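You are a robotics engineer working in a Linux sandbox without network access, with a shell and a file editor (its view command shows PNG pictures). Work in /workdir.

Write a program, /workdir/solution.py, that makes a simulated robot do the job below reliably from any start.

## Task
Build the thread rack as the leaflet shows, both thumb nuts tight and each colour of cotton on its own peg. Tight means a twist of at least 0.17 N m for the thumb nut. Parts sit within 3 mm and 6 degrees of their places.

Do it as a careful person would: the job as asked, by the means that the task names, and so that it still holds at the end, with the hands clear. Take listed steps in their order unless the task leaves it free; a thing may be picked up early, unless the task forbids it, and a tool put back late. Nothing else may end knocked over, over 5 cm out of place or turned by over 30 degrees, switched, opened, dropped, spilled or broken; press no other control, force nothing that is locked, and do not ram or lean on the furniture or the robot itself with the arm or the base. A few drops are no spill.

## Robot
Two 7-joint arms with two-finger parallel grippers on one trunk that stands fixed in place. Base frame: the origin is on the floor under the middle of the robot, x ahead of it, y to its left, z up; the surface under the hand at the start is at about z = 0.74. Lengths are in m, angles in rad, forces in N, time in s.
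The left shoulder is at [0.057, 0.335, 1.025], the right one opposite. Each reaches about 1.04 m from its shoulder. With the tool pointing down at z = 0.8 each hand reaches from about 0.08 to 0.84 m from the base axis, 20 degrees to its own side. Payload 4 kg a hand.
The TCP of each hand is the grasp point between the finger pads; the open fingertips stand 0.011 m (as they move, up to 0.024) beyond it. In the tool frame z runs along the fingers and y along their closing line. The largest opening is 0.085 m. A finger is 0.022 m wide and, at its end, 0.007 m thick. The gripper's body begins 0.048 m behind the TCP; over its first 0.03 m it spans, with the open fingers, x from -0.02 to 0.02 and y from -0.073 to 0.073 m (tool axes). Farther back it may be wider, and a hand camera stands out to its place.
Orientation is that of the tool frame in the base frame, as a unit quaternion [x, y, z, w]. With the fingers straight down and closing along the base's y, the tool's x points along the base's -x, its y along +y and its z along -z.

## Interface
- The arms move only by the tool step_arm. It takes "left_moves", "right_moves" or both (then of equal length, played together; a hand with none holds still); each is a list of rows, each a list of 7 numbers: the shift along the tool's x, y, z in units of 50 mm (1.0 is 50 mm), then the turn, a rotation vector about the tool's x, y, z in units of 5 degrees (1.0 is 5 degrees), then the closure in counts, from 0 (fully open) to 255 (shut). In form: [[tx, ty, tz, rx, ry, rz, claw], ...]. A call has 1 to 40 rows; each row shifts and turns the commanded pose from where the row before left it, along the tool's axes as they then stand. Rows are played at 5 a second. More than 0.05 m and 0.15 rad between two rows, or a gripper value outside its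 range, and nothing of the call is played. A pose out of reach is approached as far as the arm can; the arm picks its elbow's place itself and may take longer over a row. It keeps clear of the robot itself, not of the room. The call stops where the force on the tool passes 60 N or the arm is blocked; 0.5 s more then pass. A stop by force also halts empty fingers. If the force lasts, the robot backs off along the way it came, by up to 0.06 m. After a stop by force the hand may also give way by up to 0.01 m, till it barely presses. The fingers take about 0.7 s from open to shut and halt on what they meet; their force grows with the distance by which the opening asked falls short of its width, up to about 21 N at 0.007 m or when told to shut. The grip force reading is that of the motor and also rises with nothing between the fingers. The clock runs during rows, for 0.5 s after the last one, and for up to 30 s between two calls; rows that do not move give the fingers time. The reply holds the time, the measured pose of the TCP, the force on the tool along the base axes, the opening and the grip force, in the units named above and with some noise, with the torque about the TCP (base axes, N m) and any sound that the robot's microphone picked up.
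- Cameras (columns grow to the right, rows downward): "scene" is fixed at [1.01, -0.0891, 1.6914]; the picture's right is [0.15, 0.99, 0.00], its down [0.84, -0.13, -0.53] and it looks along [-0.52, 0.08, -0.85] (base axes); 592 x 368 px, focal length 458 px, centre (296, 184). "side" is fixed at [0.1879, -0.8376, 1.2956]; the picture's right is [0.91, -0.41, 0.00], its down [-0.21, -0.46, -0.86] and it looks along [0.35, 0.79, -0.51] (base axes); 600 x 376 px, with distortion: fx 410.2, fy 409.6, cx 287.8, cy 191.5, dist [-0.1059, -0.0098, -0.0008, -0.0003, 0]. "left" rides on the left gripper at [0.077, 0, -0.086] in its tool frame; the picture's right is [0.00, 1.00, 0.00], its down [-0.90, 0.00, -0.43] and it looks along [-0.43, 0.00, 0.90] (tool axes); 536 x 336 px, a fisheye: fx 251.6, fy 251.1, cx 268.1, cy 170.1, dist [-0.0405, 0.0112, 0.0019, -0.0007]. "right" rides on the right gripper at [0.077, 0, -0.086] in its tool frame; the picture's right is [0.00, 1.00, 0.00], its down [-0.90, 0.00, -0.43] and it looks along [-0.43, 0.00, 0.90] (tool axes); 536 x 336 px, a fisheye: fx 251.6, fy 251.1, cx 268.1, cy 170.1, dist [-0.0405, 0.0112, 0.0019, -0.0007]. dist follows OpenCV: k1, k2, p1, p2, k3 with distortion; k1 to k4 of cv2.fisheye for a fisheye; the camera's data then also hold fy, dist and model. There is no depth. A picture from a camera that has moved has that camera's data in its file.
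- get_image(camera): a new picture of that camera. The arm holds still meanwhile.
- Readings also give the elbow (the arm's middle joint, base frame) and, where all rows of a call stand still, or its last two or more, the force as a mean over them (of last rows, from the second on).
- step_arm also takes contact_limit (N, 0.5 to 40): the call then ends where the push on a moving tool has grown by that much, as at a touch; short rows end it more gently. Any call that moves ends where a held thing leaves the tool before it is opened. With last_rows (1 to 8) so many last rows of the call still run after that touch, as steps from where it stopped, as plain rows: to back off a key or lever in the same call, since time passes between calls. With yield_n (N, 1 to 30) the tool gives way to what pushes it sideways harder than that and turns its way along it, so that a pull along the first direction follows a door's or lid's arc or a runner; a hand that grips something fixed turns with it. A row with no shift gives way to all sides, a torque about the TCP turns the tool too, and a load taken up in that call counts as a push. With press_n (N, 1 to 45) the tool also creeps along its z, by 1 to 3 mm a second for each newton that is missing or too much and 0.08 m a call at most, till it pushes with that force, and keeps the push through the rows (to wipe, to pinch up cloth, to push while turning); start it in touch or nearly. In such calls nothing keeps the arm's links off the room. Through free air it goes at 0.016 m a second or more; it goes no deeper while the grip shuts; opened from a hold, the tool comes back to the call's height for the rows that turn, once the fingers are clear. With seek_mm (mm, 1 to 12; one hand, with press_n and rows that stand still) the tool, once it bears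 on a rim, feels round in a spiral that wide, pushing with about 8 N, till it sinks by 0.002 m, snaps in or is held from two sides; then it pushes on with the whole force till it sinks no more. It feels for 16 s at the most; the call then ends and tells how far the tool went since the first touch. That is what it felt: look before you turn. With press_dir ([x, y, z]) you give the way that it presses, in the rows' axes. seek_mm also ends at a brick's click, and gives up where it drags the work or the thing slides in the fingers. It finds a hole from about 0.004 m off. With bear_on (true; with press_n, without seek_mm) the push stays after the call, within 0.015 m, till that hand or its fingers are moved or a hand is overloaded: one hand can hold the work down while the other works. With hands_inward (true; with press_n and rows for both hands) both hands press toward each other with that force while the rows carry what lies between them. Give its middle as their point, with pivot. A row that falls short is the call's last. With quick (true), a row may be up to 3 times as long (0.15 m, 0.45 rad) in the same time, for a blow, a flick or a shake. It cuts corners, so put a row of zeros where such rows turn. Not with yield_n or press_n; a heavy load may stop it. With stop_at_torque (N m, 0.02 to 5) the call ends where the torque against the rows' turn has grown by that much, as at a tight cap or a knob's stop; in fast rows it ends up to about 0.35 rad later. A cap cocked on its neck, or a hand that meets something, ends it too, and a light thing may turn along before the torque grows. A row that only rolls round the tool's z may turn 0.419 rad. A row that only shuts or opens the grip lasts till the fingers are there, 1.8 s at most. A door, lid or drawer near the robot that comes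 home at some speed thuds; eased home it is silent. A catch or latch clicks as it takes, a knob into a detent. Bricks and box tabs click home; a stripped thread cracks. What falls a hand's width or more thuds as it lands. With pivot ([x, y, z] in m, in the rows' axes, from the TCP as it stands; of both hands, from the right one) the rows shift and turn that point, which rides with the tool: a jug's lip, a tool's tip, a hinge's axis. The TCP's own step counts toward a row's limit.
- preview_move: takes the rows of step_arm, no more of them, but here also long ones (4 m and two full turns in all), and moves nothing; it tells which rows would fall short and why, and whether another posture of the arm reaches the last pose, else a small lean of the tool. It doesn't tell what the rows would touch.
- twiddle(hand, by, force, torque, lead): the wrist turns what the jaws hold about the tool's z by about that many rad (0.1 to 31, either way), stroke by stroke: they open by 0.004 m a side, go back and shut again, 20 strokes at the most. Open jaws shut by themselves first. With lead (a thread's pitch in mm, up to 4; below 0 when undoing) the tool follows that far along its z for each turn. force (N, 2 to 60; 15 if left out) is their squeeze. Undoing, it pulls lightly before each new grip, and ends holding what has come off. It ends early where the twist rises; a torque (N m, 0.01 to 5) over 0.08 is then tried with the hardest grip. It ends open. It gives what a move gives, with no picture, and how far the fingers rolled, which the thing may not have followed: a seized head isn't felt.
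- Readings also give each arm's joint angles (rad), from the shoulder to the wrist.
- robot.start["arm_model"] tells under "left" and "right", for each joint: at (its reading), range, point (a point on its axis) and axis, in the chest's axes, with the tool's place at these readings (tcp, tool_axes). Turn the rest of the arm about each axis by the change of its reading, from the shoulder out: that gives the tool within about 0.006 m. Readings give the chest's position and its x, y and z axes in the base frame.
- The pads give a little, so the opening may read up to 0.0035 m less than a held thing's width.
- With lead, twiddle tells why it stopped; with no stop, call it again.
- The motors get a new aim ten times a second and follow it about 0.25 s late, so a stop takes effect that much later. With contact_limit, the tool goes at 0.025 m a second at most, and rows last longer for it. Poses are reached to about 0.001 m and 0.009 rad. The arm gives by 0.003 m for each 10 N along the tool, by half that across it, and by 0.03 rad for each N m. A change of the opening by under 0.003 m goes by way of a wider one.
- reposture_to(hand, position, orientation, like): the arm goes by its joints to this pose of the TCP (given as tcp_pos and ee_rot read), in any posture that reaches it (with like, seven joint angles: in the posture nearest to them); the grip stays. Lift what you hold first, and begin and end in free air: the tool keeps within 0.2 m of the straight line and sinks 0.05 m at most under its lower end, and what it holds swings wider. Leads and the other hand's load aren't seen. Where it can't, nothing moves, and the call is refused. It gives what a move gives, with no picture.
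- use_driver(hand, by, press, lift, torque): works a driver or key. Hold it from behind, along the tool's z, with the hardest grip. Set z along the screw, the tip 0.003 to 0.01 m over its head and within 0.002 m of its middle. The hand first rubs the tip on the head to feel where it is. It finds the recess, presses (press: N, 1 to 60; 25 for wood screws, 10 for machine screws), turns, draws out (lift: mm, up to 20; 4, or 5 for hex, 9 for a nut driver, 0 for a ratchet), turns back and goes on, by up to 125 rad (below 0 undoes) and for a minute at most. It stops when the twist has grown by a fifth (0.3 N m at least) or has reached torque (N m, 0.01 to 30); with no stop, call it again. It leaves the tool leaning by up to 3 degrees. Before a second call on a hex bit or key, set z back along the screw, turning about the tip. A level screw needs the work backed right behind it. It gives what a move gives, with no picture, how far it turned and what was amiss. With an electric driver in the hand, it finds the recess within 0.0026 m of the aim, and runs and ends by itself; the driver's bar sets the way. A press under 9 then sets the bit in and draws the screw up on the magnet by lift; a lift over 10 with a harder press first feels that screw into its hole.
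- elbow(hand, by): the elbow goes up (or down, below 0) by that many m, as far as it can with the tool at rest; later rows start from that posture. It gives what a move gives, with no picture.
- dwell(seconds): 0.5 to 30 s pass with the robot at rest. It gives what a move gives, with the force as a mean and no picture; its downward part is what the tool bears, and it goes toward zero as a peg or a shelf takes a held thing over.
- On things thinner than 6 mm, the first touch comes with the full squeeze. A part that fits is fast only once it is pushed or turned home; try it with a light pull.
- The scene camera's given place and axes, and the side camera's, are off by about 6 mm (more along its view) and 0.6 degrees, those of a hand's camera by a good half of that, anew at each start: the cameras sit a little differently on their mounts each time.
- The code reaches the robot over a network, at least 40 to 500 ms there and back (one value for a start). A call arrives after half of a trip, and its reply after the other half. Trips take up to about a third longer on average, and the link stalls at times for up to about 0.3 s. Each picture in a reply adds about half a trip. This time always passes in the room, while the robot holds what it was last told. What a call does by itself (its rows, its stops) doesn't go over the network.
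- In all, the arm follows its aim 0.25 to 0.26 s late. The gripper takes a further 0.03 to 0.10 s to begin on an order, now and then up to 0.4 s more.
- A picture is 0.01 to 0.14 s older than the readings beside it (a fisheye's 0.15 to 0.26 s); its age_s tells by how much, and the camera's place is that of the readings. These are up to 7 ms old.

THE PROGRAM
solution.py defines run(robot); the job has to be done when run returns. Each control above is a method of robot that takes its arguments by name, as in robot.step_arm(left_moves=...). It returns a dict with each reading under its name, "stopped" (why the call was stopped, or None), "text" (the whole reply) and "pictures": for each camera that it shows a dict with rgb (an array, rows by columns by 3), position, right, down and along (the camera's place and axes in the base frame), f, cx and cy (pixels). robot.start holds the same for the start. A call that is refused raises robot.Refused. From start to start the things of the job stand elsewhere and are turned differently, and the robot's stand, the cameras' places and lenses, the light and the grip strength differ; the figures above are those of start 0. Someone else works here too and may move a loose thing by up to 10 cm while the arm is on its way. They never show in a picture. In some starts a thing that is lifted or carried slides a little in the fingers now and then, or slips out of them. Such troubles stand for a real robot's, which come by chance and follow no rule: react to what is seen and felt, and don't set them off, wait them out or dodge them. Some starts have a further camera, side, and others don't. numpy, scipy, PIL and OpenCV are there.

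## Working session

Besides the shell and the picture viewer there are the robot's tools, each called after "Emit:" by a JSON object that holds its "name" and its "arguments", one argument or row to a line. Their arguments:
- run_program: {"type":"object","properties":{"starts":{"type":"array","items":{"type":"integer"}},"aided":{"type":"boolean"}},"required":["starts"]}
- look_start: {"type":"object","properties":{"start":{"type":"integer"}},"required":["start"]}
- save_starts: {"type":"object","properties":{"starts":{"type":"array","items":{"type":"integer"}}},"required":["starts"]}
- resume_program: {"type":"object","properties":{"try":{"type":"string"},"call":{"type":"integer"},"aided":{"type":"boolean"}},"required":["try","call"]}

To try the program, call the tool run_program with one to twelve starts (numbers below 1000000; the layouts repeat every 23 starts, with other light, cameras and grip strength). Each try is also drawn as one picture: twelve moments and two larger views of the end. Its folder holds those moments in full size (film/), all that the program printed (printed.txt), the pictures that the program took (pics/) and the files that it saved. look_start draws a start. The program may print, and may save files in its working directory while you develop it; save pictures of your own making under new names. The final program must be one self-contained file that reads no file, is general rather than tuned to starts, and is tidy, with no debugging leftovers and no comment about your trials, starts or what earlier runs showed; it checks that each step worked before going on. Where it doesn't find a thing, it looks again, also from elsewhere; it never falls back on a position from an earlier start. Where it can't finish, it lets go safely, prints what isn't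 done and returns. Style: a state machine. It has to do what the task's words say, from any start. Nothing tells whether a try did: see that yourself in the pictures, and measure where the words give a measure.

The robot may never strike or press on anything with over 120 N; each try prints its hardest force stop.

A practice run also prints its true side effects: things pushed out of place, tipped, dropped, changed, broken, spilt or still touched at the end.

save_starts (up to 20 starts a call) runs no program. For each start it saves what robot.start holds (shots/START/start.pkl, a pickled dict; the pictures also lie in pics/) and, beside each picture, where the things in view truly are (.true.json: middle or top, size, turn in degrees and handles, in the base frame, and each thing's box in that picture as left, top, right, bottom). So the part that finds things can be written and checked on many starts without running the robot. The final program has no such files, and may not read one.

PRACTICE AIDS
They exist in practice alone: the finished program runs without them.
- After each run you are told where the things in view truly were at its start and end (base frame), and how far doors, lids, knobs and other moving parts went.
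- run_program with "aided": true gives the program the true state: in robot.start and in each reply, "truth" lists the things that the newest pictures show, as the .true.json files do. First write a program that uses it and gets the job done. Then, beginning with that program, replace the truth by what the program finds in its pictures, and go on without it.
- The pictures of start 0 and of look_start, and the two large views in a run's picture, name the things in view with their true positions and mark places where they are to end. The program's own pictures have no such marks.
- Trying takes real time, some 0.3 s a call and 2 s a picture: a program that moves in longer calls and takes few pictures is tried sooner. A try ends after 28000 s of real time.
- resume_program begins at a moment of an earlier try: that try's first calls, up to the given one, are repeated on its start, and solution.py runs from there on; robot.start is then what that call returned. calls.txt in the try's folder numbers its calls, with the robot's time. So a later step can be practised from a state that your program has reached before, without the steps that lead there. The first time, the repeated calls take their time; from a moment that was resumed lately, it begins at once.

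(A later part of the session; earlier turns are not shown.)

```bash
cd /workdir && cat src/60_grasps.py src/65_steps.py src/70_handling.py
```

```text
# ---------------------------------------------------------------- choosing grasps

HOVER = 0.04


def spread_for(width):
    """How wide the fingers open round a thing; most for the thin sides, which tip at a touch."""
    return max(width + 9 * MM, 24 * MM)


@dataclass
class Grips:
    """Ways to hold a shape: the tool's poses in its axes, its width between the pads, how poor each hold is."""
    poses: np.ndarray
    widths: np.ndarray
    costs: np.ndarray

    def __getitem__(self, chosen):
        return Grips(self.poses[chosen], self.widths[chosen], self.costs[chosen])


def pinches(shape, closing, width, faces, anchors, pitches, depths, asides=(0,), weight=0.1):
    """Holds across a pair of faces: the anchor lies so deep in the pads and so far aside of their middle."""
    tip, sideways = fingertip(width * MM), np.cross(closing, -Z)
    face = np.vstack([apply(solid.pose, list(itertools.product(*[Shape.spread(half, 1.5 * MM) for half in solid.half])))
                      for solid in faces])
    hand = hand_balls(int(width + 12))
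    for anchor, pitch, depth, aside in itertools.product(anchors, pitches, depths, asides):
        pose = frame_zx(np.array(anchor) * MM, -Z, sideways) @ turn(np.radians(pitch) * Y) \
            @ frame((aside * MM, 0, depth * MM - tip))
        local = (apply(inverse(pose), face + error * MM * sideways) for error in (-2, 2))
        patches = [points[(np.abs(points[:, 0]) < 10.5 * MM) & (np.abs(points[:, 2] - tip + 0.016) < 0.015)]
                   for points in local]
        bite = min(np.minimum(tip - patch[:, 2], 11 * MM - np.abs(patch[:, 0])).max(initial=0) for patch in patches)
        if bite < 3 * MM or shape.body.distance(np.c_[apply(pose, hand[:, :3]), hand[:, 3]]).min() < 3 * MM:
            continue
        if shape.body.distance(as_balls(apply(pose, MOUNT[None, :3, 3]))).min() < 0.04:
            continue
        spread = max(min(np.sqrt(patch.var(axis=0).sum()) for patch in patches), 0.1 * MM)
        lever = np.linalg.norm((apply(pose, patches[0].mean(axis=0)) - shape.core.mean(axis=0))[:2])
        if lever * weight < 25 * spread:
            yield pose, width * MM, (6 * MM / spread + lever * (weight / 11 / spread + 8)
                                     + 3 * np.exp((3 * MM - bite) / (2 * MM)))


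@functools.lru_cache(maxsize=None)
def grips_of(shape):
    def pitches(most):
        return range(-most, most + 1, 15)

    def plank(length, width, top):
        return pinches(shape, Y, width, [box((-length, length), (0, 0), (0, top))],
                       [(x, 0, top / 2) for x in (0, -22, 22, -44, 44, -70, 70)], pitches(60), range(-10, 7, 2), weight=0.6)

    if shape is REEL:
        holds = pinches(REEL, Y, 26, [box((0, 0), (0, 0), (0, 40))], [(0, 0, 28)], pitches(120), (1, 5, 9, 14), (-5, 0, 5))
    elif shape is NUT:
        holds = pinches(NUT, Y, 26, [box((0, 0), (0, 0), (5, 16))], [(0, 0, 10.5)], pitches(180)[1:], (2, 4, 6, 9),
                        (-7, -3.5, 0, 3.5, 7))
    elif shape is RAIL:
        holds = plank(110, 34, RAIL_TOP)
    elif shape is BAR:
        holds = plank(114, 22, BAR_TOP)
    else:
        plates = [Solid(solid.pose, solid.half * [0, 1, 1]) for solid in SIDE.solids if not solid.round]
        anchors = [(0, -78, 24), (0, -55, 24), (0, -26, 46), (0, 0, 46), (0, 10, 52), (0, 26, 72), (0, 78, 60), (0, 78, 140)]
        holds = [hold for way in (-1, 1) for hold in (
            *pinches(SIDE, way * X, 10, plates, anchors, pitches(90), (2, 7, 14), weight=1.3),
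            *pinches(SIDE, way * Y, 24, [box((-5, 5), (78, 78), (104, 160))], [(0, 78, 135)], pitches(135),
                     (-6, -3, 0, 3, 10), weight=2.0))]
    return Grips(*(np.array(column) for column in zip(*holds)))


def backed_off(poses, by=HOVER):
    """The poses drawn back as nearly upward as the plane of the pads allows."""
    closing, poses = poses[..., :3, 1], poses.copy()
    poses[..., :3, 3] += by * unit(Z - closing[..., 2:] * closing)
    return poses


def awkwardness(hand, poses):
    """What it costs to work at the poses: the arm's strain, and the tool's lean."""
    flat = poses.reshape(-1, 4, 4)
    upward = flat[:, 2, :3]
    lean = 0.8 * (1 + upward[:, 2]) + 0.6 * np.maximum(-upward[:, 0], 0) + np.abs(upward[:, 1])
    cost = np.maximum(hand.strain(flat), hand.strain(backed_off(flat))) + lean
    return np.where(np.abs(upward[:, 1]) < 0.7, cost, np.inf).reshape(poses.shape[:-2])


def crowding(gaps):
    return np.where(gaps > MM, 3 * np.exp(-np.abs(gaps) / (2.5 * MM)) + 0.5 * np.exp(-np.abs(gaps) / 0.015), np.inf)


class Options:
    """The poses with which a hand could hold a thing at one place; their costs are made exact only as needed."""

    def __init__(self, hand, thing, pose, grips):
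        self.hand, self.grips, self.obstacles = hand, grips, hand.obstacles(thing)
        self.poses = pose @ thing.shape.symmetries @ grips.poses[:, None]
        self.awkward = awkwardness(hand, self.poses)
        self.cost, self.exact = self.awkward.copy(), np.isinf(self.awkward)
        self.weigh(*np.nonzero(~self.exact), whole=False)

    def weigh(self, rows, columns, whole):
        for width in np.unique(self.grips.widths[rows]):
            chosen = rows[self.grips.widths[rows] == width], columns[self.grips.widths[rows] == width]
            poses, body = self.poses[chosen], self.hand.body(spread_for(width))
            if whole:
                gaps = np.min([*self.hand.clearance(poses, body, self.obstacles),
                               *self.hand.clearance(backed_off(poses, HOVER / 2), body, self.obstacles)], axis=0)
            else:
                tips = body[(body[:, 2] > body[:, 2].max() - 1e-6)]
                gaps = np.minimum(*self.hand.clearance(poses, tips, self.obstacles))
            self.cost[chosen] = self.awkward[chosen] + crowding(gaps)
            self.exact[chosen] = whole | np.isinf(self.cost[chosen])

    def refine(self, rows):
        columns = np.argsort(self.cost[rows], axis=1)[:, :4]
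        rows = np.broadcast_to(rows[:, None], columns.shape)
        vague = ~self.exact[rows, columns]
        self.weigh(rows[vague], columns[vague], whole=True)

    def best(self, row):
        return self.poses[row, self.cost[row].argmin()]


def agree(*options, count=1):
    """The cheapest grips that suit all the options: their indices and their costs."""
    while True:
        total = options[0].grips.costs + sum(option.cost.min(axis=1) for option in options)
        order = np.argsort(total)[:count + 15]
        order = order[np.isfinite(total[order])]
        best = order[:count]
        if all(option.exact[best, option.cost[best].argmin(axis=1)].all() for option in options):
            return best, total[best]
        for option in options:
            option.refine(order)


@dataclass
class Move:
    """One carry of a thing: to its place in the rack, or to a stop on the way where it is taken anew."""
    cost: float
    hand: Hand
    thing: Thing
    grasp: np.ndarray
    width: float
    stop: np.ndarray = None


def carry(hand, thing, start, goal, grips):
    """The best way to carry the thing from one pose to another in one hold, or None."""
    taking, leaving = Options(hand, thing, start, grips), Options(hand, thing, goal, grips)
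    for row, cost in zip(*agree(taking, leaving)):
        return Move(cost + 0.5 * hand.is_parked, hand, thing, taking.best(row), grips.widths[row])
    return None


def cheapest(moves):
    return min((move for move in moves if move), key=lambda move: move.cost, default=None)


def resting_places(rig, thing):
    """Poses in which the thing could be set down, well supported and clear of the others."""
    shape, others = thing.shape, [other for other in rig.things if other is not thing]
    solids = Solids([solid for other in others for solid in other.solids])
    poses = []
    for rest in lying(shape, UPRIGHT + ON_EDGE * (shape is NUT), LEVELS):
        rest = shifted(rest, -apply(rest, shape.middle) * [1, 1, 0])
        level = apply(rest, shape.corners)[:, 2].min()
        outline = apply(rest, shape.edges[:, :3]) * [1, 1, 0]
        outline = outline[spread_out(outline, 24, 5 * MM)]
        outline = np.vstack([outline + 8 * MM * unit(outline), 0 * Z])
        turns = shape.turns if rest[2, 2] > 0.9 else 1
        places = np.array([level_frame(point * [1, 1, 0], yaw) for point in raster(rig.area, 0.04)
                           for yaw in np.arange(0, 2 * np.pi / turns - 0.01, np.pi / 6)])
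        ground = (outline @ places[:, :3, :3].transpose(0, 2, 1) + places[:, None, :3, 3]).reshape(-1, 3)
        borne = rig.on_table(ground) if level < TABLE + MM else solids.distance(as_balls(ground + (level - MM) * Z)) < 0
        clear = solids.distance(np.c_[ground + (level + 6 * MM) * Z, np.full(len(ground), 5 * MM)]) > 0
        poses += list(places[(borne & clear).reshape(len(places), -1).all(axis=1)] @ rest)
    return np.array(poses).reshape(-1, 4, 4)


def ease(hand, shape, places, grips):
    """For each place the least cost of holding the shape there in one of the grips, whatever is in the way."""
    if not len(grips.costs):
        return np.full(len(places), np.inf)
    symmetries = shape.symmetries[::3 if shape.turns > 2 else 1]
    return np.array([(awkwardness(hand, place @ symmetries @ grips.poses[:, None]).min(axis=1) + grips.costs).min()
                     for place in places])


def workable(hand, thing, pose):
    """A choice of the grips that work at this pose."""
    grips = grips_of(thing.shape)
    rows, _ = agree(Options(hand, thing, pose, grips), count=150)
    return grips[rows]


def by_way_of_a_stop(rig, thing, goal):
    """The best first move where the thing has to be set down and taken anew, or None."""
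    places = resting_places(rig, thing)
    places = places[np.argsort(np.linalg.norm(places[:, :3, 3] - rig.all(BASE)[0].centre, axis=1))][:1200]
    places = places[::1 + len(places) // 300]
    taking, leaving = ({hand: workable(hand, thing, pose) for hand in rig.hands} for pose in (thing.pose, goal))
    promise = sum(np.minimum(np.min([ease(hand, thing.shape, places, grips[::1 + len(grips.costs) // 40])
                                     for hand, grips in choice.items()], axis=0), most)
                  for choice, most in ((taking, np.inf), (leaving, 30)))
    moves = []
    for tried, index in enumerate(np.argsort(promise)[:60]):
        if np.isinf(promise[index]) or (tried >= 10 and any(move.cost < 30 for move in moves)):
            break
        first, second = (cheapest(carry(hand, thing, start, end, grips) for hand, grips in choice.items() if len(grips.costs))
                         for choice, start, end in ((taking, thing.pose, places[index]), (leaving, places[index], goal)))
        if first:
            first.stop = places[index]
            first.cost += second.cost if second else 30 + 10 * tilt_of(first.stop)
            moves.append(first)
    return cheapest(moves)


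def plan(rig, things, goal):
    """The best first move that brings one of the things toward the goal, or None."""
    direct = cheapest(carry(hand, thing, thing.pose, goal, grips_of(thing.shape)) for thing in things for hand in rig.hands)
    if direct and direct.cost < 11:
        return direct
    return cheapest([direct, *(by_way_of_a_stop(rig, thing, goal) for thing in things)])


# ---------------------------------------------------------------- the leaflet's steps

# Where each kind of part meets the rack (own axes), and how far it slides on.
MATING = {SIDE: ([-0.09 * Y, 0.09 * Y], 10 * MM), RAIL: ([-0.1 * X, 0.1 * X], DOWEL * MM),
          REEL: ([0 * X], (PEG_TOP - RAIL_TOP) * MM), BAR: ([-0.1 * X, 0.1 * X], (STUD_TOP - POST_TOP) * MM),
          NUT: ([0 * X], (STUD_TOP - POST_TOP - BAR_TOP) * MM)}


@dataclass(eq=False)
class Step:
    """One part of the rack: it goes to a point (millimetres) of the part below, or midway between two."""
    name: str
    shape: Shape
    below: tuple = ()
    point: tuple = (0, 0, 0)
    colour: str = ""
    part: Thing = None
    done: bool = False
    failures: int = 0

    @property
    def goal(self):
        poses = [step.part.pose @ frame(np.array(self.point) * MM) for step in self.below]
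        if len(poses) == 1:
            return poses[0]
        left, right = (pose[:3, 3] for pose in poses)
        return frame_zx((left + right) / 2, Z, right - left)

    def matched(self, pose):
        """The same placing of the part, with its axes as near to the goal's as its symmetry allows."""
        poses = pose @ self.shape.symmetries
        return poses[np.argmax(np.einsum("nij,ij->n", poses[:, :3, :3], self.goal[:3, :3]))]

    def misses(self, pose):
        """By how much each mating point of the part at this pose misses its place."""
        points = MATING[self.shape][0]
        return apply(self.matched(pose), points) - apply(self.goal, points)

    def is_met_by(self, pose, distance=2.5 * MM):
        """Whether the part at this pose is in its place; a nut counts from where it is caught on its stud."""
        misses = self.misses(pose)
        if self.shape is NUT:
            misses[:, 2] -= np.clip(misses[:, 2], 0, 6 * MM)
        return np.linalg.norm(misses, axis=1).max() < distance and tilt_of(self.matched(pose)) < 0.1


def leaflet_steps():
    base = Step("base", BASE)
    sides = [Step(f"{name} side", SIDE, (base,), (x, 0, SLOT_FLOOR)) for name, x in (("left", -SLOT_X), ("right", SLOT_X))]
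    rails = [Step(f"{name} rail", RAIL, tuple(sides), (0, y, top)) for name, (y, top) in zip(("bottom", "middle", "top"), STEPS)]
    rows = (("white", "grey", "brown", "black"), ("green", "teal", "blue", "purple"), ("red", "orange", "yellow", "pink"))
    reels = [Step(f"{colour} reel", REEL, (rail,), (x, 0, RAIL_TOP), colour)
             for rail, colours in zip(rails[::-1], rows) for colour, x in zip(colours, PEGS)]
    bar = Step("tie bar", BAR, tuple(sides), (0, STUD_Y, POST_TOP))
    nuts = [Step(f"{side.name.split()[0]} thumb nut", NUT, (side,), (0, STUD_Y, POST_TOP + BAR_TOP)) for side in sides]
    return [base, *sides, *rails, *reels, bar, *nuts]


# ---------------------------------------------------------------- handling

TOUCH = 2.5
PECKS = [0 * X] * 2 + [radius * MM * heading(radius + 2 * np.pi * index / count)
                       for radius, count in ((0.9, 5), (1.7, 7)) for index in range(count)]


class Lost(Trouble):
    """A thing is not where it was thought to be."""

    def __init__(self, thing, why="is not where it was"):
        super().__init__(f"the {thing} {why}")
        self.thing = thing


def confirm(thing, views, others, prior=LEVEL, riders=()):
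    """Whether the thing is still about where it was; if so, its pose is brought up to date."""
    before = [(part, part.pose) for part in (thing, *riders)]
    fit(thing, views, others, prior, riders=riders)
    note("confirm", thing, thing.score, thing.seen, deviation(before[0][1], thing.pose, shape=thing.shape))  # DBG
    if thing.score >= 0.28:
        return True
    for part, pose in before:
        part.pose = pose
    return False


def clear_of(hand, grasp, thing):
    """The lowest pose over the grasp at which the open hand is well clear of the thing."""
    poses = np.concatenate([hand.raised(backed_off(grasp)[None], lift) for lift in LIFTS[:8]])
    gaps, _ = hand.clearance(poses, hand.own_body(), Solids(thing.solids))
    return poses[np.argmax(np.where(np.isfinite(hand.strain(poses)), np.minimum(gaps, 0.012), -1))]


def approach(hand, grasp, width, thing):
    """Takes the open hand to just over the thing."""
    hand.other.park()
    hand.claw = claw_for(spread_for(width))
    hand.go(clear_of(hand, grasp, thing))


def reach_down(hand, grasp):
    """Lowers the open fingers round a thing; False if they meet something."""
    if not hand.is_at(backed_off(grasp), 8 * MM, 0.1):
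        hand.go(backed_off(grasp))
    stopped = hand.follow([backed_off(grasp, 0.85 * HOVER), grasp], 5 * MM, contact_limit=4)
    note("down", stopped, deviation(grasp, hand.pose, grasp), hand.force)  # DBG
    return hand.is_at(grasp, 3 * MM)


def let_go(hand, width):
    """Opens the fingers and draws them back."""
    hand.set_opening(spread_for(width))
    hand.load = None
    hand.follow([backed_off(hand.aim)], 8 * MM)


def is_gripping(hand, width):
    return -4 * MM < hand.opening - width < 2 * MM


def take(move):
    """Takes up the thing; False if it has shifted so that the grasp must be chosen anew."""
    hand, thing, rig = move.hand, move.thing, move.hand.rig
    grip = inverse(thing.pose) @ move.grasp
    approach(hand, move.grasp, move.width, thing)
    if not confirm(thing, [hand.look()], rig.things):
        raise Lost(thing)
    grasp = thing.pose @ grip
    if gap(grasp, move.grasp)[0] > 4 * MM or gap(grasp, move.grasp)[1] > 0.15:
        return False
    reached = reach_down(hand, grasp)
    if reached:
        hand.shut()
    note("shut", hand.opening / MM, hand.force)  # DBG
    if not reached or not is_gripping(hand, move.width):
        let_go(hand, move.width)
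        raise Lost(thing, "could not be grasped")
    stray = inverse(hand.pose) @ grasp
    hand.load = Load(thing, move.width, frame(stray[:3, 3] * [1, 0, 1]) @ turn(rotation_vector(stray) * Y) @ inverse(grip))
    rig.things.remove(thing)
    stopped = hand.follow([shifted(hand.aim, HOVER * Z)], 6 * MM)
    if stopped or not is_gripping(hand, move.width):
        raise Trouble(f"the {thing} did not come up: {stopped}")
    hand.look()
    return True


def attitude_for(hand, goal):
    """Which of the load's like attitudes at the goal suits the hand best, as it is held."""
    load = hand.load
    options = Options(hand, load.thing, goal, load.grips)
    if not len(agree(options)[0]):
        return None
    return inverse(goal) @ options.best(0) @ load.hold


def lower(hand, target, marks):
    """Lowers the load through marks (height over the target, length of a row) till it touches; returns its height."""
    heights, steps = np.array(marks).T
    stopped = hand.follow([shifted(target, height * Z) for height in heights], steps, contact_limit=TOUCH)
    note("lower", stopped and stopped[:30], deviation(target, hand.pose), hand.force, hand.reading("torque") * 100)  # DBG
    if not is_gripping(hand, hand.load.width):
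        raise Trouble(f"the {hand.load.thing} has left the fingers")
    return hand.pose[2, 3] - target[2, 3]


def release(hand):
    """Leaves the load where it is, and returns a view of it from above."""
    thing, width, grasp = hand.load.thing, hand.load.width, hand.pose
    thing.pose = grasp @ hand.load.hold
    hand.rig.things.append(thing)
    let_go(hand, width)
    clear = clear_of(hand, grasp, thing)
    if not hand.is_at(clear, 8 * MM, 0.1):
        hand.go(clear)
    return hand.look()


def nearest_rest(hand):
    """The nearest resting place at which the hand can leave its load, or None."""
    load = hand.load
    places = resting_places(hand.rig, load.thing)
    cost = ease(hand, load.thing.shape, places, load.grips) + 5 * np.linalg.norm(places[:, :3, 3] - hand.pose[:3, 3], axis=1)
    return next((place for place in places[np.argsort(cost)[:40]] if attitude_for(hand, place) is not None), None)


def set_down(hand, place):
    """Sets the load down at a resting place."""
    thing, attitude = hand.load.thing, attitude_for(hand, place)
    if attitude is None:
        raise Trouble(f"the {thing} cannot be set down as it is held")
    hand.go(shifted(place @ attitude @ inverse(hand.load.hold), 0.03 * Z))
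    hand.look()
    lower(hand, place @ attitude @ inverse(hand.load.hold), [(0.025, 4 * MM), (4 * MM, 4 * MM), (-5 * MM, MM)])
    view = release(hand)
    thing.pose = place @ attitude
    if not confirm(thing, [view], hand.rig.things):
        raise Lost(thing)


# ---------------------------------------------------------------- the rack

# How far a part may sit from where it was last seen: millimetres and radians in its own axes.
PLAY = {SIDE: ((0.5, 0.5, 0.1), (0.001, 0.01, 0.004)), RAIL: ((1, 0.7, 0.3), (0.01, 0.003, 0.006)),
        BAR: ((1.5, 0.7, 0.3), (0.01, 0.003, 0.006)), REEL: ((1, 1, 0.5), (0.02, 0.02, 0.01)),
        NUT: ((1, 1, 2), (0.02, 0.02, 0.01))}
SEATING = ((2, 2, 4), (0.04, 0.04, 0.02))


class Rack:
    """The steps of the leaflet, and the parts that stand so far."""

    def __init__(self, rig):
        self.rig, self.steps, self.views = rig, leaflet_steps(), []

    def resting_on(self, step):
        return [other.part for other in self.steps if other.part and step in other.below and len(other.below) == 1]

    def refit(self, step, freedom, reaches=(3, 2)):
        part, before = step.part, step.part.pose
        fit(part, self.views, self.rig.things, leeway(*freedom, part.pose, part.centre), reaches, self.resting_on(step))
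        note("  refit", step.name, part.score, part.seen, deviation(before, part.pose, before), "off", step.misses(part.pose).ravel() / MM)  # DBG

    def locate(self, view, step):
        """Finds the rack as a whole in the newest views, and then the parts that this step rests on."""
        self.views = [*self.views[-1:], view]
        base, *riders = [other.part for other in self.steps if other.part]
        if not confirm(base, [view], self.rig.things, leeway((3, 3, 1e-3), (1e-5, 1e-5, 0.02)), riders):
            raise Lost(base)
        for below in step.below:
            if below.part is not base:
                self.refit(below, PLAY[below.shape])

    def insert(self, hand, step):
        """Feels the load into its place, with light pecks round where the pictures put that."""
        load, depth = hand.load, MATING[step.shape][1]
        attitude = attitude_for(hand, step.goal)
        if attitude is None:
            raise Trouble(f"the {step.name} cannot go into its place as it is held")

        def target():
            return step.goal @ attitude @ inverse(load.hold)

        self.views = []
        hand.go(hand.raised(shifted(target(), depth * Z)[None], 0.03)[0])
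        self.locate(hand.look(), step)
        lower(hand, target(), [(depth + 0.02, 5 * MM), (depth + 5 * MM, 5 * MM)])
        self.locate(hand.look(), step)
        for peck in PECKS:
            aim = shifted(target(), peck)
            hand.follow([shifted(aim, (depth + 3 * MM) * Z)], 3 * MM)
            note("peck", peck / MM, deviation(aim, hand.pose))  # DBG
            height = lower(hand, aim, [(depth - 4 * MM, MM), (2 * MM, 2 * MM), (-2 * MM, MM)])
            if height < depth - 3 * MM:
                hand.look()
                note("in?", step.misses(load.thing.pose).ravel() / MM)  # DBG
                if step.misses(load.thing.pose)[:, 2].max() < depth - 3 * MM:
                    return
            hand.follow([shifted(hand.aim, (depth + 4 * MM - height) * Z)], 3 * MM)
            self.locate(hand.look(), step)
        raise Trouble(f"the {step.name} did not find its place")

    def accept(self, step, thing, view):
        """Counts the thing as part of the rack if the view shows it in its place; a nut may still stand high."""
        self.views, step.part, thing.placed = [], thing, True
        thing.pose = shifted(step.goal, (step.shape is NUT) * step.misses(thing.pose)[0, 2] * Z)
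        self.locate(view, step)
        astray = fit(Thing(thing.shape, thing.pose), [view], [other for other in self.rig.things if other is not thing],
                     leeway(*SEATING, thing.pose, thing.centre))
        self.refit(step, PLAY[step.shape])
        note("  astray", astray.score, step.misses(astray.pose).ravel() / MM)  # DBG
        if astray.score > thing.score + 0.05 and step.misses(astray.pose)[:, 2].max() > 2 * MM:
            thing.pose, thing.score = astray.pose, astray.score
        if thing.score < 0.28 or not step.is_met_by(thing.pose):
            step.part, thing.placed = None, False
            raise Lost(thing, "does not sit in its place")


# ---------------------------------------------------------------- screwing

NUT_WIDTH, THREAD, TIGHT = 26 * MM, 1 * MM, 0.26


@dataclass
class Stroke:
    """A clockwise turn of a hand round the stud: its grip on the nut, and the angles that it passes."""
    cost: float
    hand: Hand
    grip: np.ndarray
    angles: np.ndarray

    def poses(self, nut, angles):
        """The tool's poses at these angles."""
        return [level_frame(nut.pose[:3, 3], angle) @ self.grip for angle in angles]

    def reached(self):
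        """The angle at which the hand stands."""
        middle = self.angles.mean()
        return middle + wrapped(yaw_of(self.hand.pose @ inverse(self.grip)) - middle)


def strokes_of(hand, step):
    """For each slant of the tool, the longest strokes that the hand can make round the step's stud."""
    grips = grips_of(NUT)
    slants = np.round(np.degrees(np.arctan2(grips.poses[:, 0, 2], -grips.poses[:, 2, 2])))
    grips = grips[np.concatenate([np.flatnonzero(slants == slant)[np.argsort(grips.costs[slants == slant])[:3]]
                                  for slant in np.unique(slants[np.abs(slants) < 80])])]
    options = Options(hand, step.part, frame(step.goal[:3, 3]), grips)
    options.weigh(*np.nonzero(~options.exact), whole=True)
    for grip, hold, poses, costs in zip(grips.poses, grips.costs, options.poses, options.cost):
        rolls = hand.posture(poses)[2]
        for first in np.flatnonzero(np.isfinite(costs)):
            turns = (first - np.arange(NUT.turns)) % NUT.turns
            smooth = np.isfinite(costs[turns[1:]]) & (np.abs(np.diff(rolls[turns])) < 0.6)
            for count in range(2, 2 + int(np.cumprod(smooth).sum())):
                angles = (first - np.arange(count)) * 2 * np.pi / NUT.turns
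                yield Stroke(hold + costs[turns[:count]].max() + 10 / np.ptp(angles), hand, grip, angles)


def twist(hand, nut):
    """The torque with which the nut resists being turned clockwise, as a mean of some readings."""
    readings = []
    for _ in range(4):
        hand.play(hand.still(1))
        readings.append((hand.reading("torque") + np.cross(hand.pose[:3, 3] - nut.centre, hand.force))[2])
    note("twist", np.array(readings) * 100, hand.force)  # DBG
    return np.mean(readings)
```

```bash
cd /workdir && cat src/80_job.py build.py dev/ed.py dev/logs.py dev/t7.py dev/logwrap.py
```

```text
# ---------------------------------------------------------------- the job

KIT = {SIDE: 2, RAIL: 3, BAR: 1, REEL: 12, NUT: 2}
LOOKOUTS = ((0.6, 0.36), (0.1, 0.56), (-0.3, 0.62), (-0.7, 0.45), (0.0, 0.36))
PATIENCE = 8


class Job:
    """The state machine: each state is a method that returns the next state, or None at the end."""

    def __init__(self, robot):
        self.rig = Rig(robot)
        self.rack = Rack(self.rig)
        self.step, self.move, self.stroke = self.rack.steps[0], None, None
        self.views, self.last_seen, self.turned = [], None, 0.0

    def run(self, state=None):
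        state = state or self.unfold
        while state:
            self.snapshot(state)  # DBG
            try:
                state = state()
            except Trouble as trouble:
                state = self.recovery(trouble)

    # getting to know the table

    def unfold(self):
        """Brings both arms up and out to the sides, elbows up."""
        for hand in self.rig.hands:
            hand.follow(hand.raised(hand.aim[None], 1.15 - hand.aim[2, 3]))
        for hand in self.rig.hands:
            hand.reposture(hand.berth)
        return self.look_round

    def look_round(self):
        """Finds the large things from high up."""
        rig, again = self.rig, self.step.failures
        rig.floor = TABLE + 0.25
        for hand in rig.hands:
            for bearing, distance in LOOKOUTS:
                hand.go(hand.stance((bearing + 0.15 * np.sin(2 * again)) * np.sign(hand.shoulder[1]), distance, 1.16, 0.5))
                self.views.append(hand.look())
            hand.park()
        rig.things = find_layout(self.views)
        if not rig.all(BASE) or len(rig.all(BOARD)) < 2 and again < 2:
            raise Trouble("the base and the kit's boards were not all found")
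        self.step.part = rig.all(BASE)[0]
        self.step.part.placed = True
        rig.floor = TABLE + (0.04 if len(rig.all(SIDE)) == 2 else 0.15)
        return self.survey

    def tour(self, points, distance=0.27):
        """Views of the points, each by the hand that it suits; views of the same point differ."""
        views = []
        owners = [min(self.rig.hands, key=lambda hand: hand.handicap(point) + 0.3 * (not hand.other.is_parked)) for point in points]
        for hand in sorted(self.rig.hands, key=lambda hand: hand.is_parked):
            views += self.visit(hand, [point for point, owner in zip(points, owners) if owner is hand], distance)
        return views

    def visit(self, hand, points, distance):
        """Views of the points by one hand; a point that it cannot get at is left out."""
        views, earlier = [], []
        for point in points:
            hand.other.park()
            pose = hand.outlook(point, distance, [pose for seen, pose in earlier if np.allclose(seen, point)])
            if pose is not None:
                earlier.append((point, pose))
                try:
                    hand.go(pose)
                except Blocked as blocked:
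                    note("visit", blocked)  # DBG
                    continue
                views.append(hand.look())
        return views

    def survey(self):
        """Calibrates the cameras on the base and the boards, and finds all the parts."""
        rig = self.rig
        corners = np.vstack([apply(thing.pose, thing.shape.corners) for thing in rig.all(BASE, BOARD)])
        points, views = raster(area_round(corners, 0), 0.15), []
        owners = [min(rig.hands, key=lambda hand: hand.handicap(point)) for point in points]
        for hand in rig.hands[::-1]:
            views += self.visit(hand, [self.step.part.centre] * 6 + [point for point, owner in zip(points, owners) if owner is hand], 0.27)
        adjust(rig.all(BASE, BOARD, SIDE), self.views + views, rig.things)
        balance(views, rig.things)
        rig.things += find_pins(views, rig.things)
        rig.area = area_round(corners, 0.11)
        self.take_stock(views, rig.area)
        rig.ground = Delaunay([thing.centre[:2] for thing in rig.things])
        rig.floor, self.views, self.step.done = TABLE, [], True
        return self.choose

    def missing(self):
        held = [hand.load.thing.shape for hand in self.rig.hands if hand.load]
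        counts = {shape: count - len(self.rig.all(shape)) - held.count(shape) for shape, count in KIT.items()}
        return {shape: count for shape, count in counts.items() if count}

    def take_stock(self, views, area, doubtful=True):
        """Strikes off the loose parts that the views no longer show, and finds the missing ones in the area."""
        rig, sweep = self.rig, Sweep(views, area)
        for thing in rig.all(*KIT):
            near = [view for view in views_on(thing.centre, views, 4) if np.linalg.norm(view.pose[:3, 3] - thing.centre) < 0.35]
            if not thing.placed and len(near) > 1 and not confirm(thing, near, rig.things) and thing.seen > 60:
                rig.things.remove(thing)
        for shape, count in self.missing().items():
            found = find(shape, count, sweep, rig.things, doubtful)
            rig.things += found
            note("found", shape.name, count, [(round(t.score, 2), (t.centre / MM).astype(int).tolist(), int(np.degrees(tilt_of(t.pose)))) for t in found])  # DBG
        named = {reel.colour for reel in rig.all(REEL)}
        name_colours([reel for reel in rig.all(REEL) if not reel.colour], [name for name in COTTONS if name not in named],
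                     views, rig.things)

    def search_near(self):
        """Looks for what is missing round the place where it was last seen."""
        centre = np.r_[self.last_seen[:2], TABLE + 0.02]
        views = self.tour([centre + 0.07 * heading(self.step.failures + 2 * np.pi * index / 6) for index in range(6)])
        self.take_stock(views, Solid(frame(centre), np.array([0.2, 0.2, 0.1])), doubtful=False)
        self.views = views
        return self.search_all if self.missing() else self.choose

    def search_all(self):
        """Looks for what is missing all over the table, from other places each time."""
        area = self.rig.area
        points = raster(Solid(area.pose, area.half - 0.06), 0.17) + 0.04 * heading(2.4 * self.step.failures)
        self.take_stock(self.views + self.tour(points), Solid(area.pose, area.half + 0.1))
        self.views = []
        return self.choose

    def search_base(self):
        """Finds the rack again after it has been moved."""
        rig, base = self.rig, self.rack.steps[0].part
        riders = [thing for thing in rig.things if thing.placed and thing is not base]
        others = [thing for thing in rig.things if not thing.placed]
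        rig.floor = TABLE + 0.16
        views = self.tour([base.centre] * 4, 0.4)
        rig.floor = TABLE
        sweep = Sweep(views, Solid(frame(base.centre), np.array([0.3, 0.3, 0.1])), 3 * MM)
        trials = [Thing(BASE, base.pose), *sweep.propose(BASE, RESTS[BASE][0], 5)]
        found = best_of([fit(trial, views, others, LEVEL) for trial in trials], 1, [], 0.3)
        if not found:
            raise Lost(base)
        change = found[0].pose @ inverse(base.pose)
        for part in (base, *riders):
            part.pose = change @ part.pose
        return self.place if self.move and self.move.hand.load else self.choose

    # building

    def choose(self):
        """Takes the first step of the leaflet that is not done."""
        self.step = next((step for step in self.rack.steps if not step.done), None)
        if self.step is None:
            return self.finish
        return self.start_screwing if self.step.part else self.plan

    def plan(self):
        step = self.step
        things = [thing for thing in self.rig.all(step.shape) if not thing.placed and thing.colour == step.colour]
        if not things:
            raise Missing(f"no {step.name} is in sight")
        self.move = plan(self.rig, things, step.goal)
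        if self.move is None:
            raise Missing(f"no way was found to carry the {step.name}")
        note("plan", step.name, self.move.hand.name, self.move.cost, "pitch", np.degrees(np.pi - tilt_of(self.move.grasp)), "grip", (inverse(self.move.thing.pose) @ self.move.grasp)[:3, 3] / MM, "from", self.move.thing.centre / MM, "stop", None if self.move.stop is None else self.move.stop[:3, 3] / MM)  # DBG
        return self.pick

    def pick(self):
        if not take(self.move):
            return self.plan
        return self.place if self.move.stop is None else self.stop_over

    def stop_over(self):
        """Sets the part down so that it can be taken in a better hold."""
        set_down(self.move.hand, self.move.stop)
        self.step.failures += 0.5
        return self.plan

    def place(self):
        self.rack.insert(self.move.hand, self.step)
        return self.check

    def check(self):
        """Lets go of the part and sees that it sits in its place."""
        self.rack.accept(self.step, self.move.thing, release(self.move.hand))
        self.step.done = self.step.shape is not NUT
        return self.choose

    def start_screwing(self):
        """Chooses how to turn the nut, and takes the open fingers down round it."""
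        step, nut = self.step, self.step.part
        self.stroke = cheapest(stroke for hand in self.rig.hands for stroke in strokes_of(hand, step))
        if self.stroke is None:
            raise Trouble(f"no hand can turn the {step.name}")
        hand, first = self.stroke.hand, self.stroke.angles[:1]
        note("stroke", hand.name, self.stroke.cost, np.degrees(self.stroke.angles[[0, -1]]), "pitch", np.degrees(np.pi - tilt_of(self.stroke.grip)), self.stroke.grip[:3, 3] / MM)  # DBG
        approach(hand, self.stroke.poses(nut, first)[0], NUT_WIDTH, nut)
        self.rack.views, self.turned = [], 0.0
        self.rack.locate(hand.look(), step)
        if not reach_down(hand, self.stroke.poses(nut, first)[0]):
            let_go(hand, NUT_WIDTH)
            raise Trouble(f"the fingers did not get round the {step.name}")
        return self.screw

    def screw(self):
        """One light stroke; the nut is tightened once it resists."""
        step, stroke, hand = self.step, self.stroke, self.stroke.hand
        hand.set_opening(NUT_WIDTH - 4 * MM)
        if not is_gripping(hand, NUT_WIDTH):
            let_go(hand, NUT_WIDTH)
            raise Trouble(f"the {step.name} is not between the fingers")
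        stopped = hand.follow(stroke.poses(step.part, stroke.angles[1:]), rest=0, stop_at_torque=0.15)
        note("turned", stopped and stopped[:40], hand.opening / MM, hand.force, hand.reading("torque") * 100, np.degrees(stroke.reached()))  # DBG
        self.turned += stroke.angles[0] - stroke.reached()
        self.swing_back()
        if self.turned > 20 * np.pi:
            let_go(hand, NUT_WIDTH)
            raise Trouble(f"the {step.name} turns without getting tight")
        return self.tighten if stopped else self.screw

    def swing_back(self):
        """Opens the fingers, takes them back to the stroke's start, and sees how far down the nut is."""
        step, stroke, hand = self.step, self.stroke, self.stroke.hand
        hand.set_opening(spread_for(NUT_WIDTH))
        angles = np.linspace(stroke.reached(), stroke.angles[0], len(stroke.angles))
        if hand.follow(stroke.poses(step.part, angles)):
            raise Trouble(f"the {hand.name} hand was stopped as it swung back")
        self.rack.views = [hand.look()]
        self.rack.refit(step, PLAY[NUT])

    def tighten(self):
        """Turns slowly with a firm grip until the twist is enough."""
        step, stroke, hand = self.step, self.stroke, self.stroke.hand
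        idle = twist(hand, step.part)
        hand.shut()
        for angle in np.arange(1, 16) * 0.03:
            hand.follow(stroke.poses(step.part, [stroke.angles[0] - angle]), rest=0)
            torque = twist(hand, step.part) - idle
            note("tighten", angle, torque, stroke.angles[0] - stroke.reached())  # DBG
            if torque > TIGHT:
                let_go(hand, NUT_WIDTH)
                step.done = True
                return self.choose
        self.swing_back()
        self.step.failures += 0.5
        if self.step.failures > PATIENCE:
            raise Trouble("no")
        return self.screw

    # troubles, and the end

    def recovery(self, trouble):
        """The state that deals with a trouble."""
        print(f"{self.step.name}: {trouble}")
        self.step.failures += 1
        if self.step.failures > PATIENCE:
            return self.finish
        if not self.rack.steps[0].done:
            return self.look_round
        hand = self.move and self.move.hand
        if hand and hand.load and not is_gripping(hand, hand.load.width):
            self.last_seen, hand.load = apply(hand.pose @ hand.load.hold, hand.load.thing.shape.middle), None
            return self.search_near
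        if isinstance(trouble, Lost) and trouble.thing.shape is BASE:
            return self.search_base
        if hand and hand.load:
            return self.unload
        if isinstance(trouble, Lost):
            self.rig.things.remove(trouble.thing)
            self.last_seen = trouble.thing.centre
            return self.search_near
        return self.search_all if isinstance(trouble, Missing) else self.choose

    def unload(self):
        """Sets down the part that could not be placed, so that it can be taken anew."""
        hand = self.move.hand
        place = nearest_rest(hand)
        if place is None:
            raise Trouble(f"there is nowhere to set the {hand.load.thing} down")
        set_down(hand, place)
        return self.choose

    def finish(self):
        """Takes the hands clear and tells how the job stands."""
        for hand in self.rig.hands:
            try:
                hand.park()
            except Trouble as trouble:
                print(trouble)
        left = [step.name for step in self.rack.steps if not step.done]
        print("Not done: " + ", ".join(left) if left else "The rack is built and both thumb nuts are tight.")
        return None


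def run(robot):
    Job(robot).run()
import sys,glob,re,pickle
# build.py [test file] [--log] [--nosol] [--resume=RUN:CALL:STATE] : concatenates src into solution.py
args=[a for a in sys.argv[1:] if not a.startswith('--')]
full=''.join(open(f).read() for f in sorted(glob.glob('/workdir/src/*.py')))
wrap=open('/workdir/dev/logwrap.py').read()
open('/workdir/dev/sol.py','w').write(full+wrap)
src=full if '--log' in sys.argv else ''.join(l for l in full.splitlines(True) if not l.rstrip().endswith('# DBG'))
for a in args: src+='\n'+open(a).read()
if '--log' in sys.argv: src+=wrap
for a in sys.argv:
    if a.startswith('--resume='):
        run,call,state=a[9:].split(':'); f=open(glob.glob(f'/workdir/runs/{run}*/states.pkl')[0],'rb')
        while True:
            c,s,n,b=pickle.load(f)
            if c==int(call) and s==state: break
        src+=f'\nRESUME={(s,b)!r}\n'
if '--nosol' not in sys.argv: open('/workdir/solution.py','w').write(src.rstrip('\n')+'\n')
compile(src,'solution.py','exec')
def sub(f,a,b,n=1):
    f='/workdir/src/'+[x for x in __import__('os').listdir('/workdir/src') if x.startswith(f)][0]
    s=open(f).read(); assert s.count(a)>=1,(f,a); open(f,'w').write(s.replace(a,b) if n==0 else s.replace(a,b,n))
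def between(f,a,b,new):
    """replaces from the start of a up to (not including) b"""
    f='/workdir/src/'+[x for x in __import__('os').listdir('/workdir/src') if x.startswith(f)][0]
    s=open(f).read(); i=s.index(a); j=len(s) if b is None else s.index(b,i+1); open(f,'w').write(s[:i]+new+s[j:])
import pickle,glob
def log(run):
    p=glob.glob(f'/workdir/runs/{run}*/log.pkl')[0]; out=[]
    with open(p,'rb') as f:
        while True:
            try: out.append(pickle.load(f))
            except EOFError: return out
def views_of(run,cams=None):
    import sol
    cams=cams or {'left':sol.Camera(),'right':sol.Camera()}; V=[]; last=None
    for name,kw,r,dt in log(run):
        if name=='get_image':
            h=kw['camera']
            if h in cams: V.append(sol.View(r['pictures'][h],cams[h],last[h+'_opening'])); V[-1].hand=h; V[-1].truth=r.get('truth')
        elif 'time_s' in r: last=r
    return cams,V
def states(run):
    out=[]
    with open(glob.glob(f'/workdir/runs/{run}*/states.pkl')[0],'rb') as f:
        while True:
            try: out.append(pickle.load(f))
            except EOFError: return out
def job_at(run,call,robot=None):
    """the job as it was at the last state change at or before this call"""
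    import sol
    return sol.restore([s for s in states(run) if s[0]<=call][-1][3],robot)
def view_at(L,job,call):
    import sol
    n,kw,r,_=L[call]; h=kw['camera']; last=[x[2] for x in L[:call] if h+'_opening' in x[2]][-1]
    return sol.View(r['pictures'][h],[x for x in job.rig.hands if x.name==h][0].camera,last[h+'_opening'])
rng=np.random.default_rng(0)
def seek(hand,press=6,mm=3):
    stopped=hand.play(hand.still(5),press_n=press,seek_mm=mm,press_dir=(-hand.pose[2,:3]).tolist()); hand.aim=hand.pose
    return [l for l in hand.rig.reply['text'].split('\n') if not re.match(r"(left|right|time|chest)[_ ]",l)]
def insert(self,hand,step):
    load, depth = hand.load, MATING[step.shape][1]
    attitude = attitude_for(hand, step.goal)
    target=lambda: step.goal @ attitude @ inverse(load.hold)
    self.views = []
    hand.go(hand.raised(shifted(target(), depth * Z)[None], 0.03)[0])
    self.locate(hand.look(), step)
    lower(hand, target(), [(depth + 0.02, 5 * MM), (depth + 5 * MM, 5 * MM)])
    if step.name=='left side':
        for k in range(5):
            hand.follow([shifted(target(),(depth+(9 if k%2 else 4)*MM)*Z)],3*MM); raw=hand.reading('tcp_pos')
            for j in range(4):
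                v=hand.look(); b=fit(Thing(BASE,self.steps[0].part.pose),[v],[],LEVEL)
                note('TIMING',k,j,(v.tool[:3,3]-raw)/MM,deviation(self.steps[0].part.pose,b.pose),b.score)
            hand.play(hand.still(1)); note('TIMING after',(hand.reading('tcp_pos')-raw)/MM)
    self.locate(hand.look(), step)
    n=(6 if step.shape is SIDE else 2)
    for k in range(n+4):
        off=np.r_[rng.normal(0,.7*MM,2),0]*(0<k<n)
        aim=shifted(target(),off); t0=CLOCK[0]
        hand.follow([shifted(aim,(depth+2*MM)*Z)],3*MM)
        txt=seek(hand); h=hand.pose[2,3]-aim[2,3]
        note('SEEK',step.name,off/MM,'%.0fs'%(CLOCK[0]-t0),deviation(target(),hand.pose),hand.force,txt)
        hand.look(); note('in?',step.misses(load.thing.pose).ravel()/MM)
        if k>=n-1 and h<depth-4*MM: return
        hand.follow([shifted(hand.aim,(depth+5*MM-h)*Z)],3*MM); self.locate(hand.look(),step)
    raise SystemExit
Rack.insert=insert
_choose=Job.choose
def choose(self):
    if self.step.name=='grey reel': return None
    return _choose(self)
Job.choose=choose
def recovery(self,t): note('TROUBLE',t); return None
Job.recovery=recovery


def snapshot(job, state):
    import pickle, io
    class P(pickle.Pickler):
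        def persistent_id(self, o):
            if isinstance(o, Shape): return ('shape', o.name)
            if o is job.rig.robot: return ('robot', '')
            if isinstance(o, View): return ('view', '')
    b = io.BytesIO(); reply = job.rig.reply
    job.rig.reply = {k: v for k, v in reply.items() if k not in ('pictures', 'truth')}
    P(b).dump(job); job.rig.reply = reply
    with open('states.pkl', 'ab') as f: pickle.dump((CLOCK[1], state.__name__, job.step and job.step.name, b.getvalue()), f)
    import time
    note('==', state.__name__, job.step and job.step.name, 'cpu %.0f' % time.process_time())
Job.snapshot = snapshot


def restore(blob, robot):
    import pickle, io
    shapes = {s.name: s for s in globals().values() if isinstance(s, Shape)}
    class U(pickle.Unpickler):
        def persistent_load(self, pid): return shapes[pid[1]] if pid[0] == 'shape' else robot if pid[0] == 'robot' else None
        def find_class(self, module, name):
            return globals()[name] if name in globals() and isinstance(globals()[name], type) and not module.startswith(('numpy', 'scipy')) else super().find_class(module, name)
    job = U(io.BytesIO(blob)).load(); job.views = []; job.rack.views = []
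    return job


_run = run
def run(robot):
    import pickle, time, sys, types
    if __name__ not in sys.modules or getattr(sys.modules[__name__], 'Job', None) is not Job:
        m = types.ModuleType(__name__); m.__dict__.update(globals()); sys.modules[__name__] = m
    class Spy:
        Refused = robot.Refused
        start = robot.start
        def __getattr__(self, name):
            def call(**kw):
                t = time.time(); CLOCK[1] += 1
                try:
                    r = getattr(robot, name)(**kw)
                except robot.Refused as e:
                    pickle.dump((name, kw, {'refused': str(e)}, 0), f); f.flush()
                    raise
                CLOCK[0] = r.get('time_s', CLOCK[0]); CLOCK[2] += name == 'get_image'
                pickle.dump((name, kw, r, time.time() - t), f); f.flush()
                return r
            return call
    with open('log.pkl', 'wb') as f:
        pickle.dump(('start', {}, robot.start, 0), f)
        if 'RESUME' in globals():
            job = restore(RESUME[1], Spy()); job.rig.reply = {**job.rig.reply, **robot.start}
            job.run(getattr(job, RESUME[0]))
        else:
            _run(Spy())
```

```bash
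cd /workdir && ls runs && ls runs/014_start7 | head -20 && grep -n "white reel" -A60 runs/014_start7/notes.txt | cut -c1-220 | head -120
```

```text
003_start1
004_start0
005_start0
006_start0
007_start0
007_start1
007_start3
008_start0
009_start0
010_start0
011_start0
012_start16
012_start3
012_start9
013_start1
013_start19
013_start22
013_start4
013_start5
013_start7
013_start8
014_start0
014_start1
014_start3
014_start7
015_start7
calls.txt
film
film.png
log.pkl
pics
printed.txt
solution.py
states.pklgrep: runs/014_start7/notes.txt: No such file or directory
```

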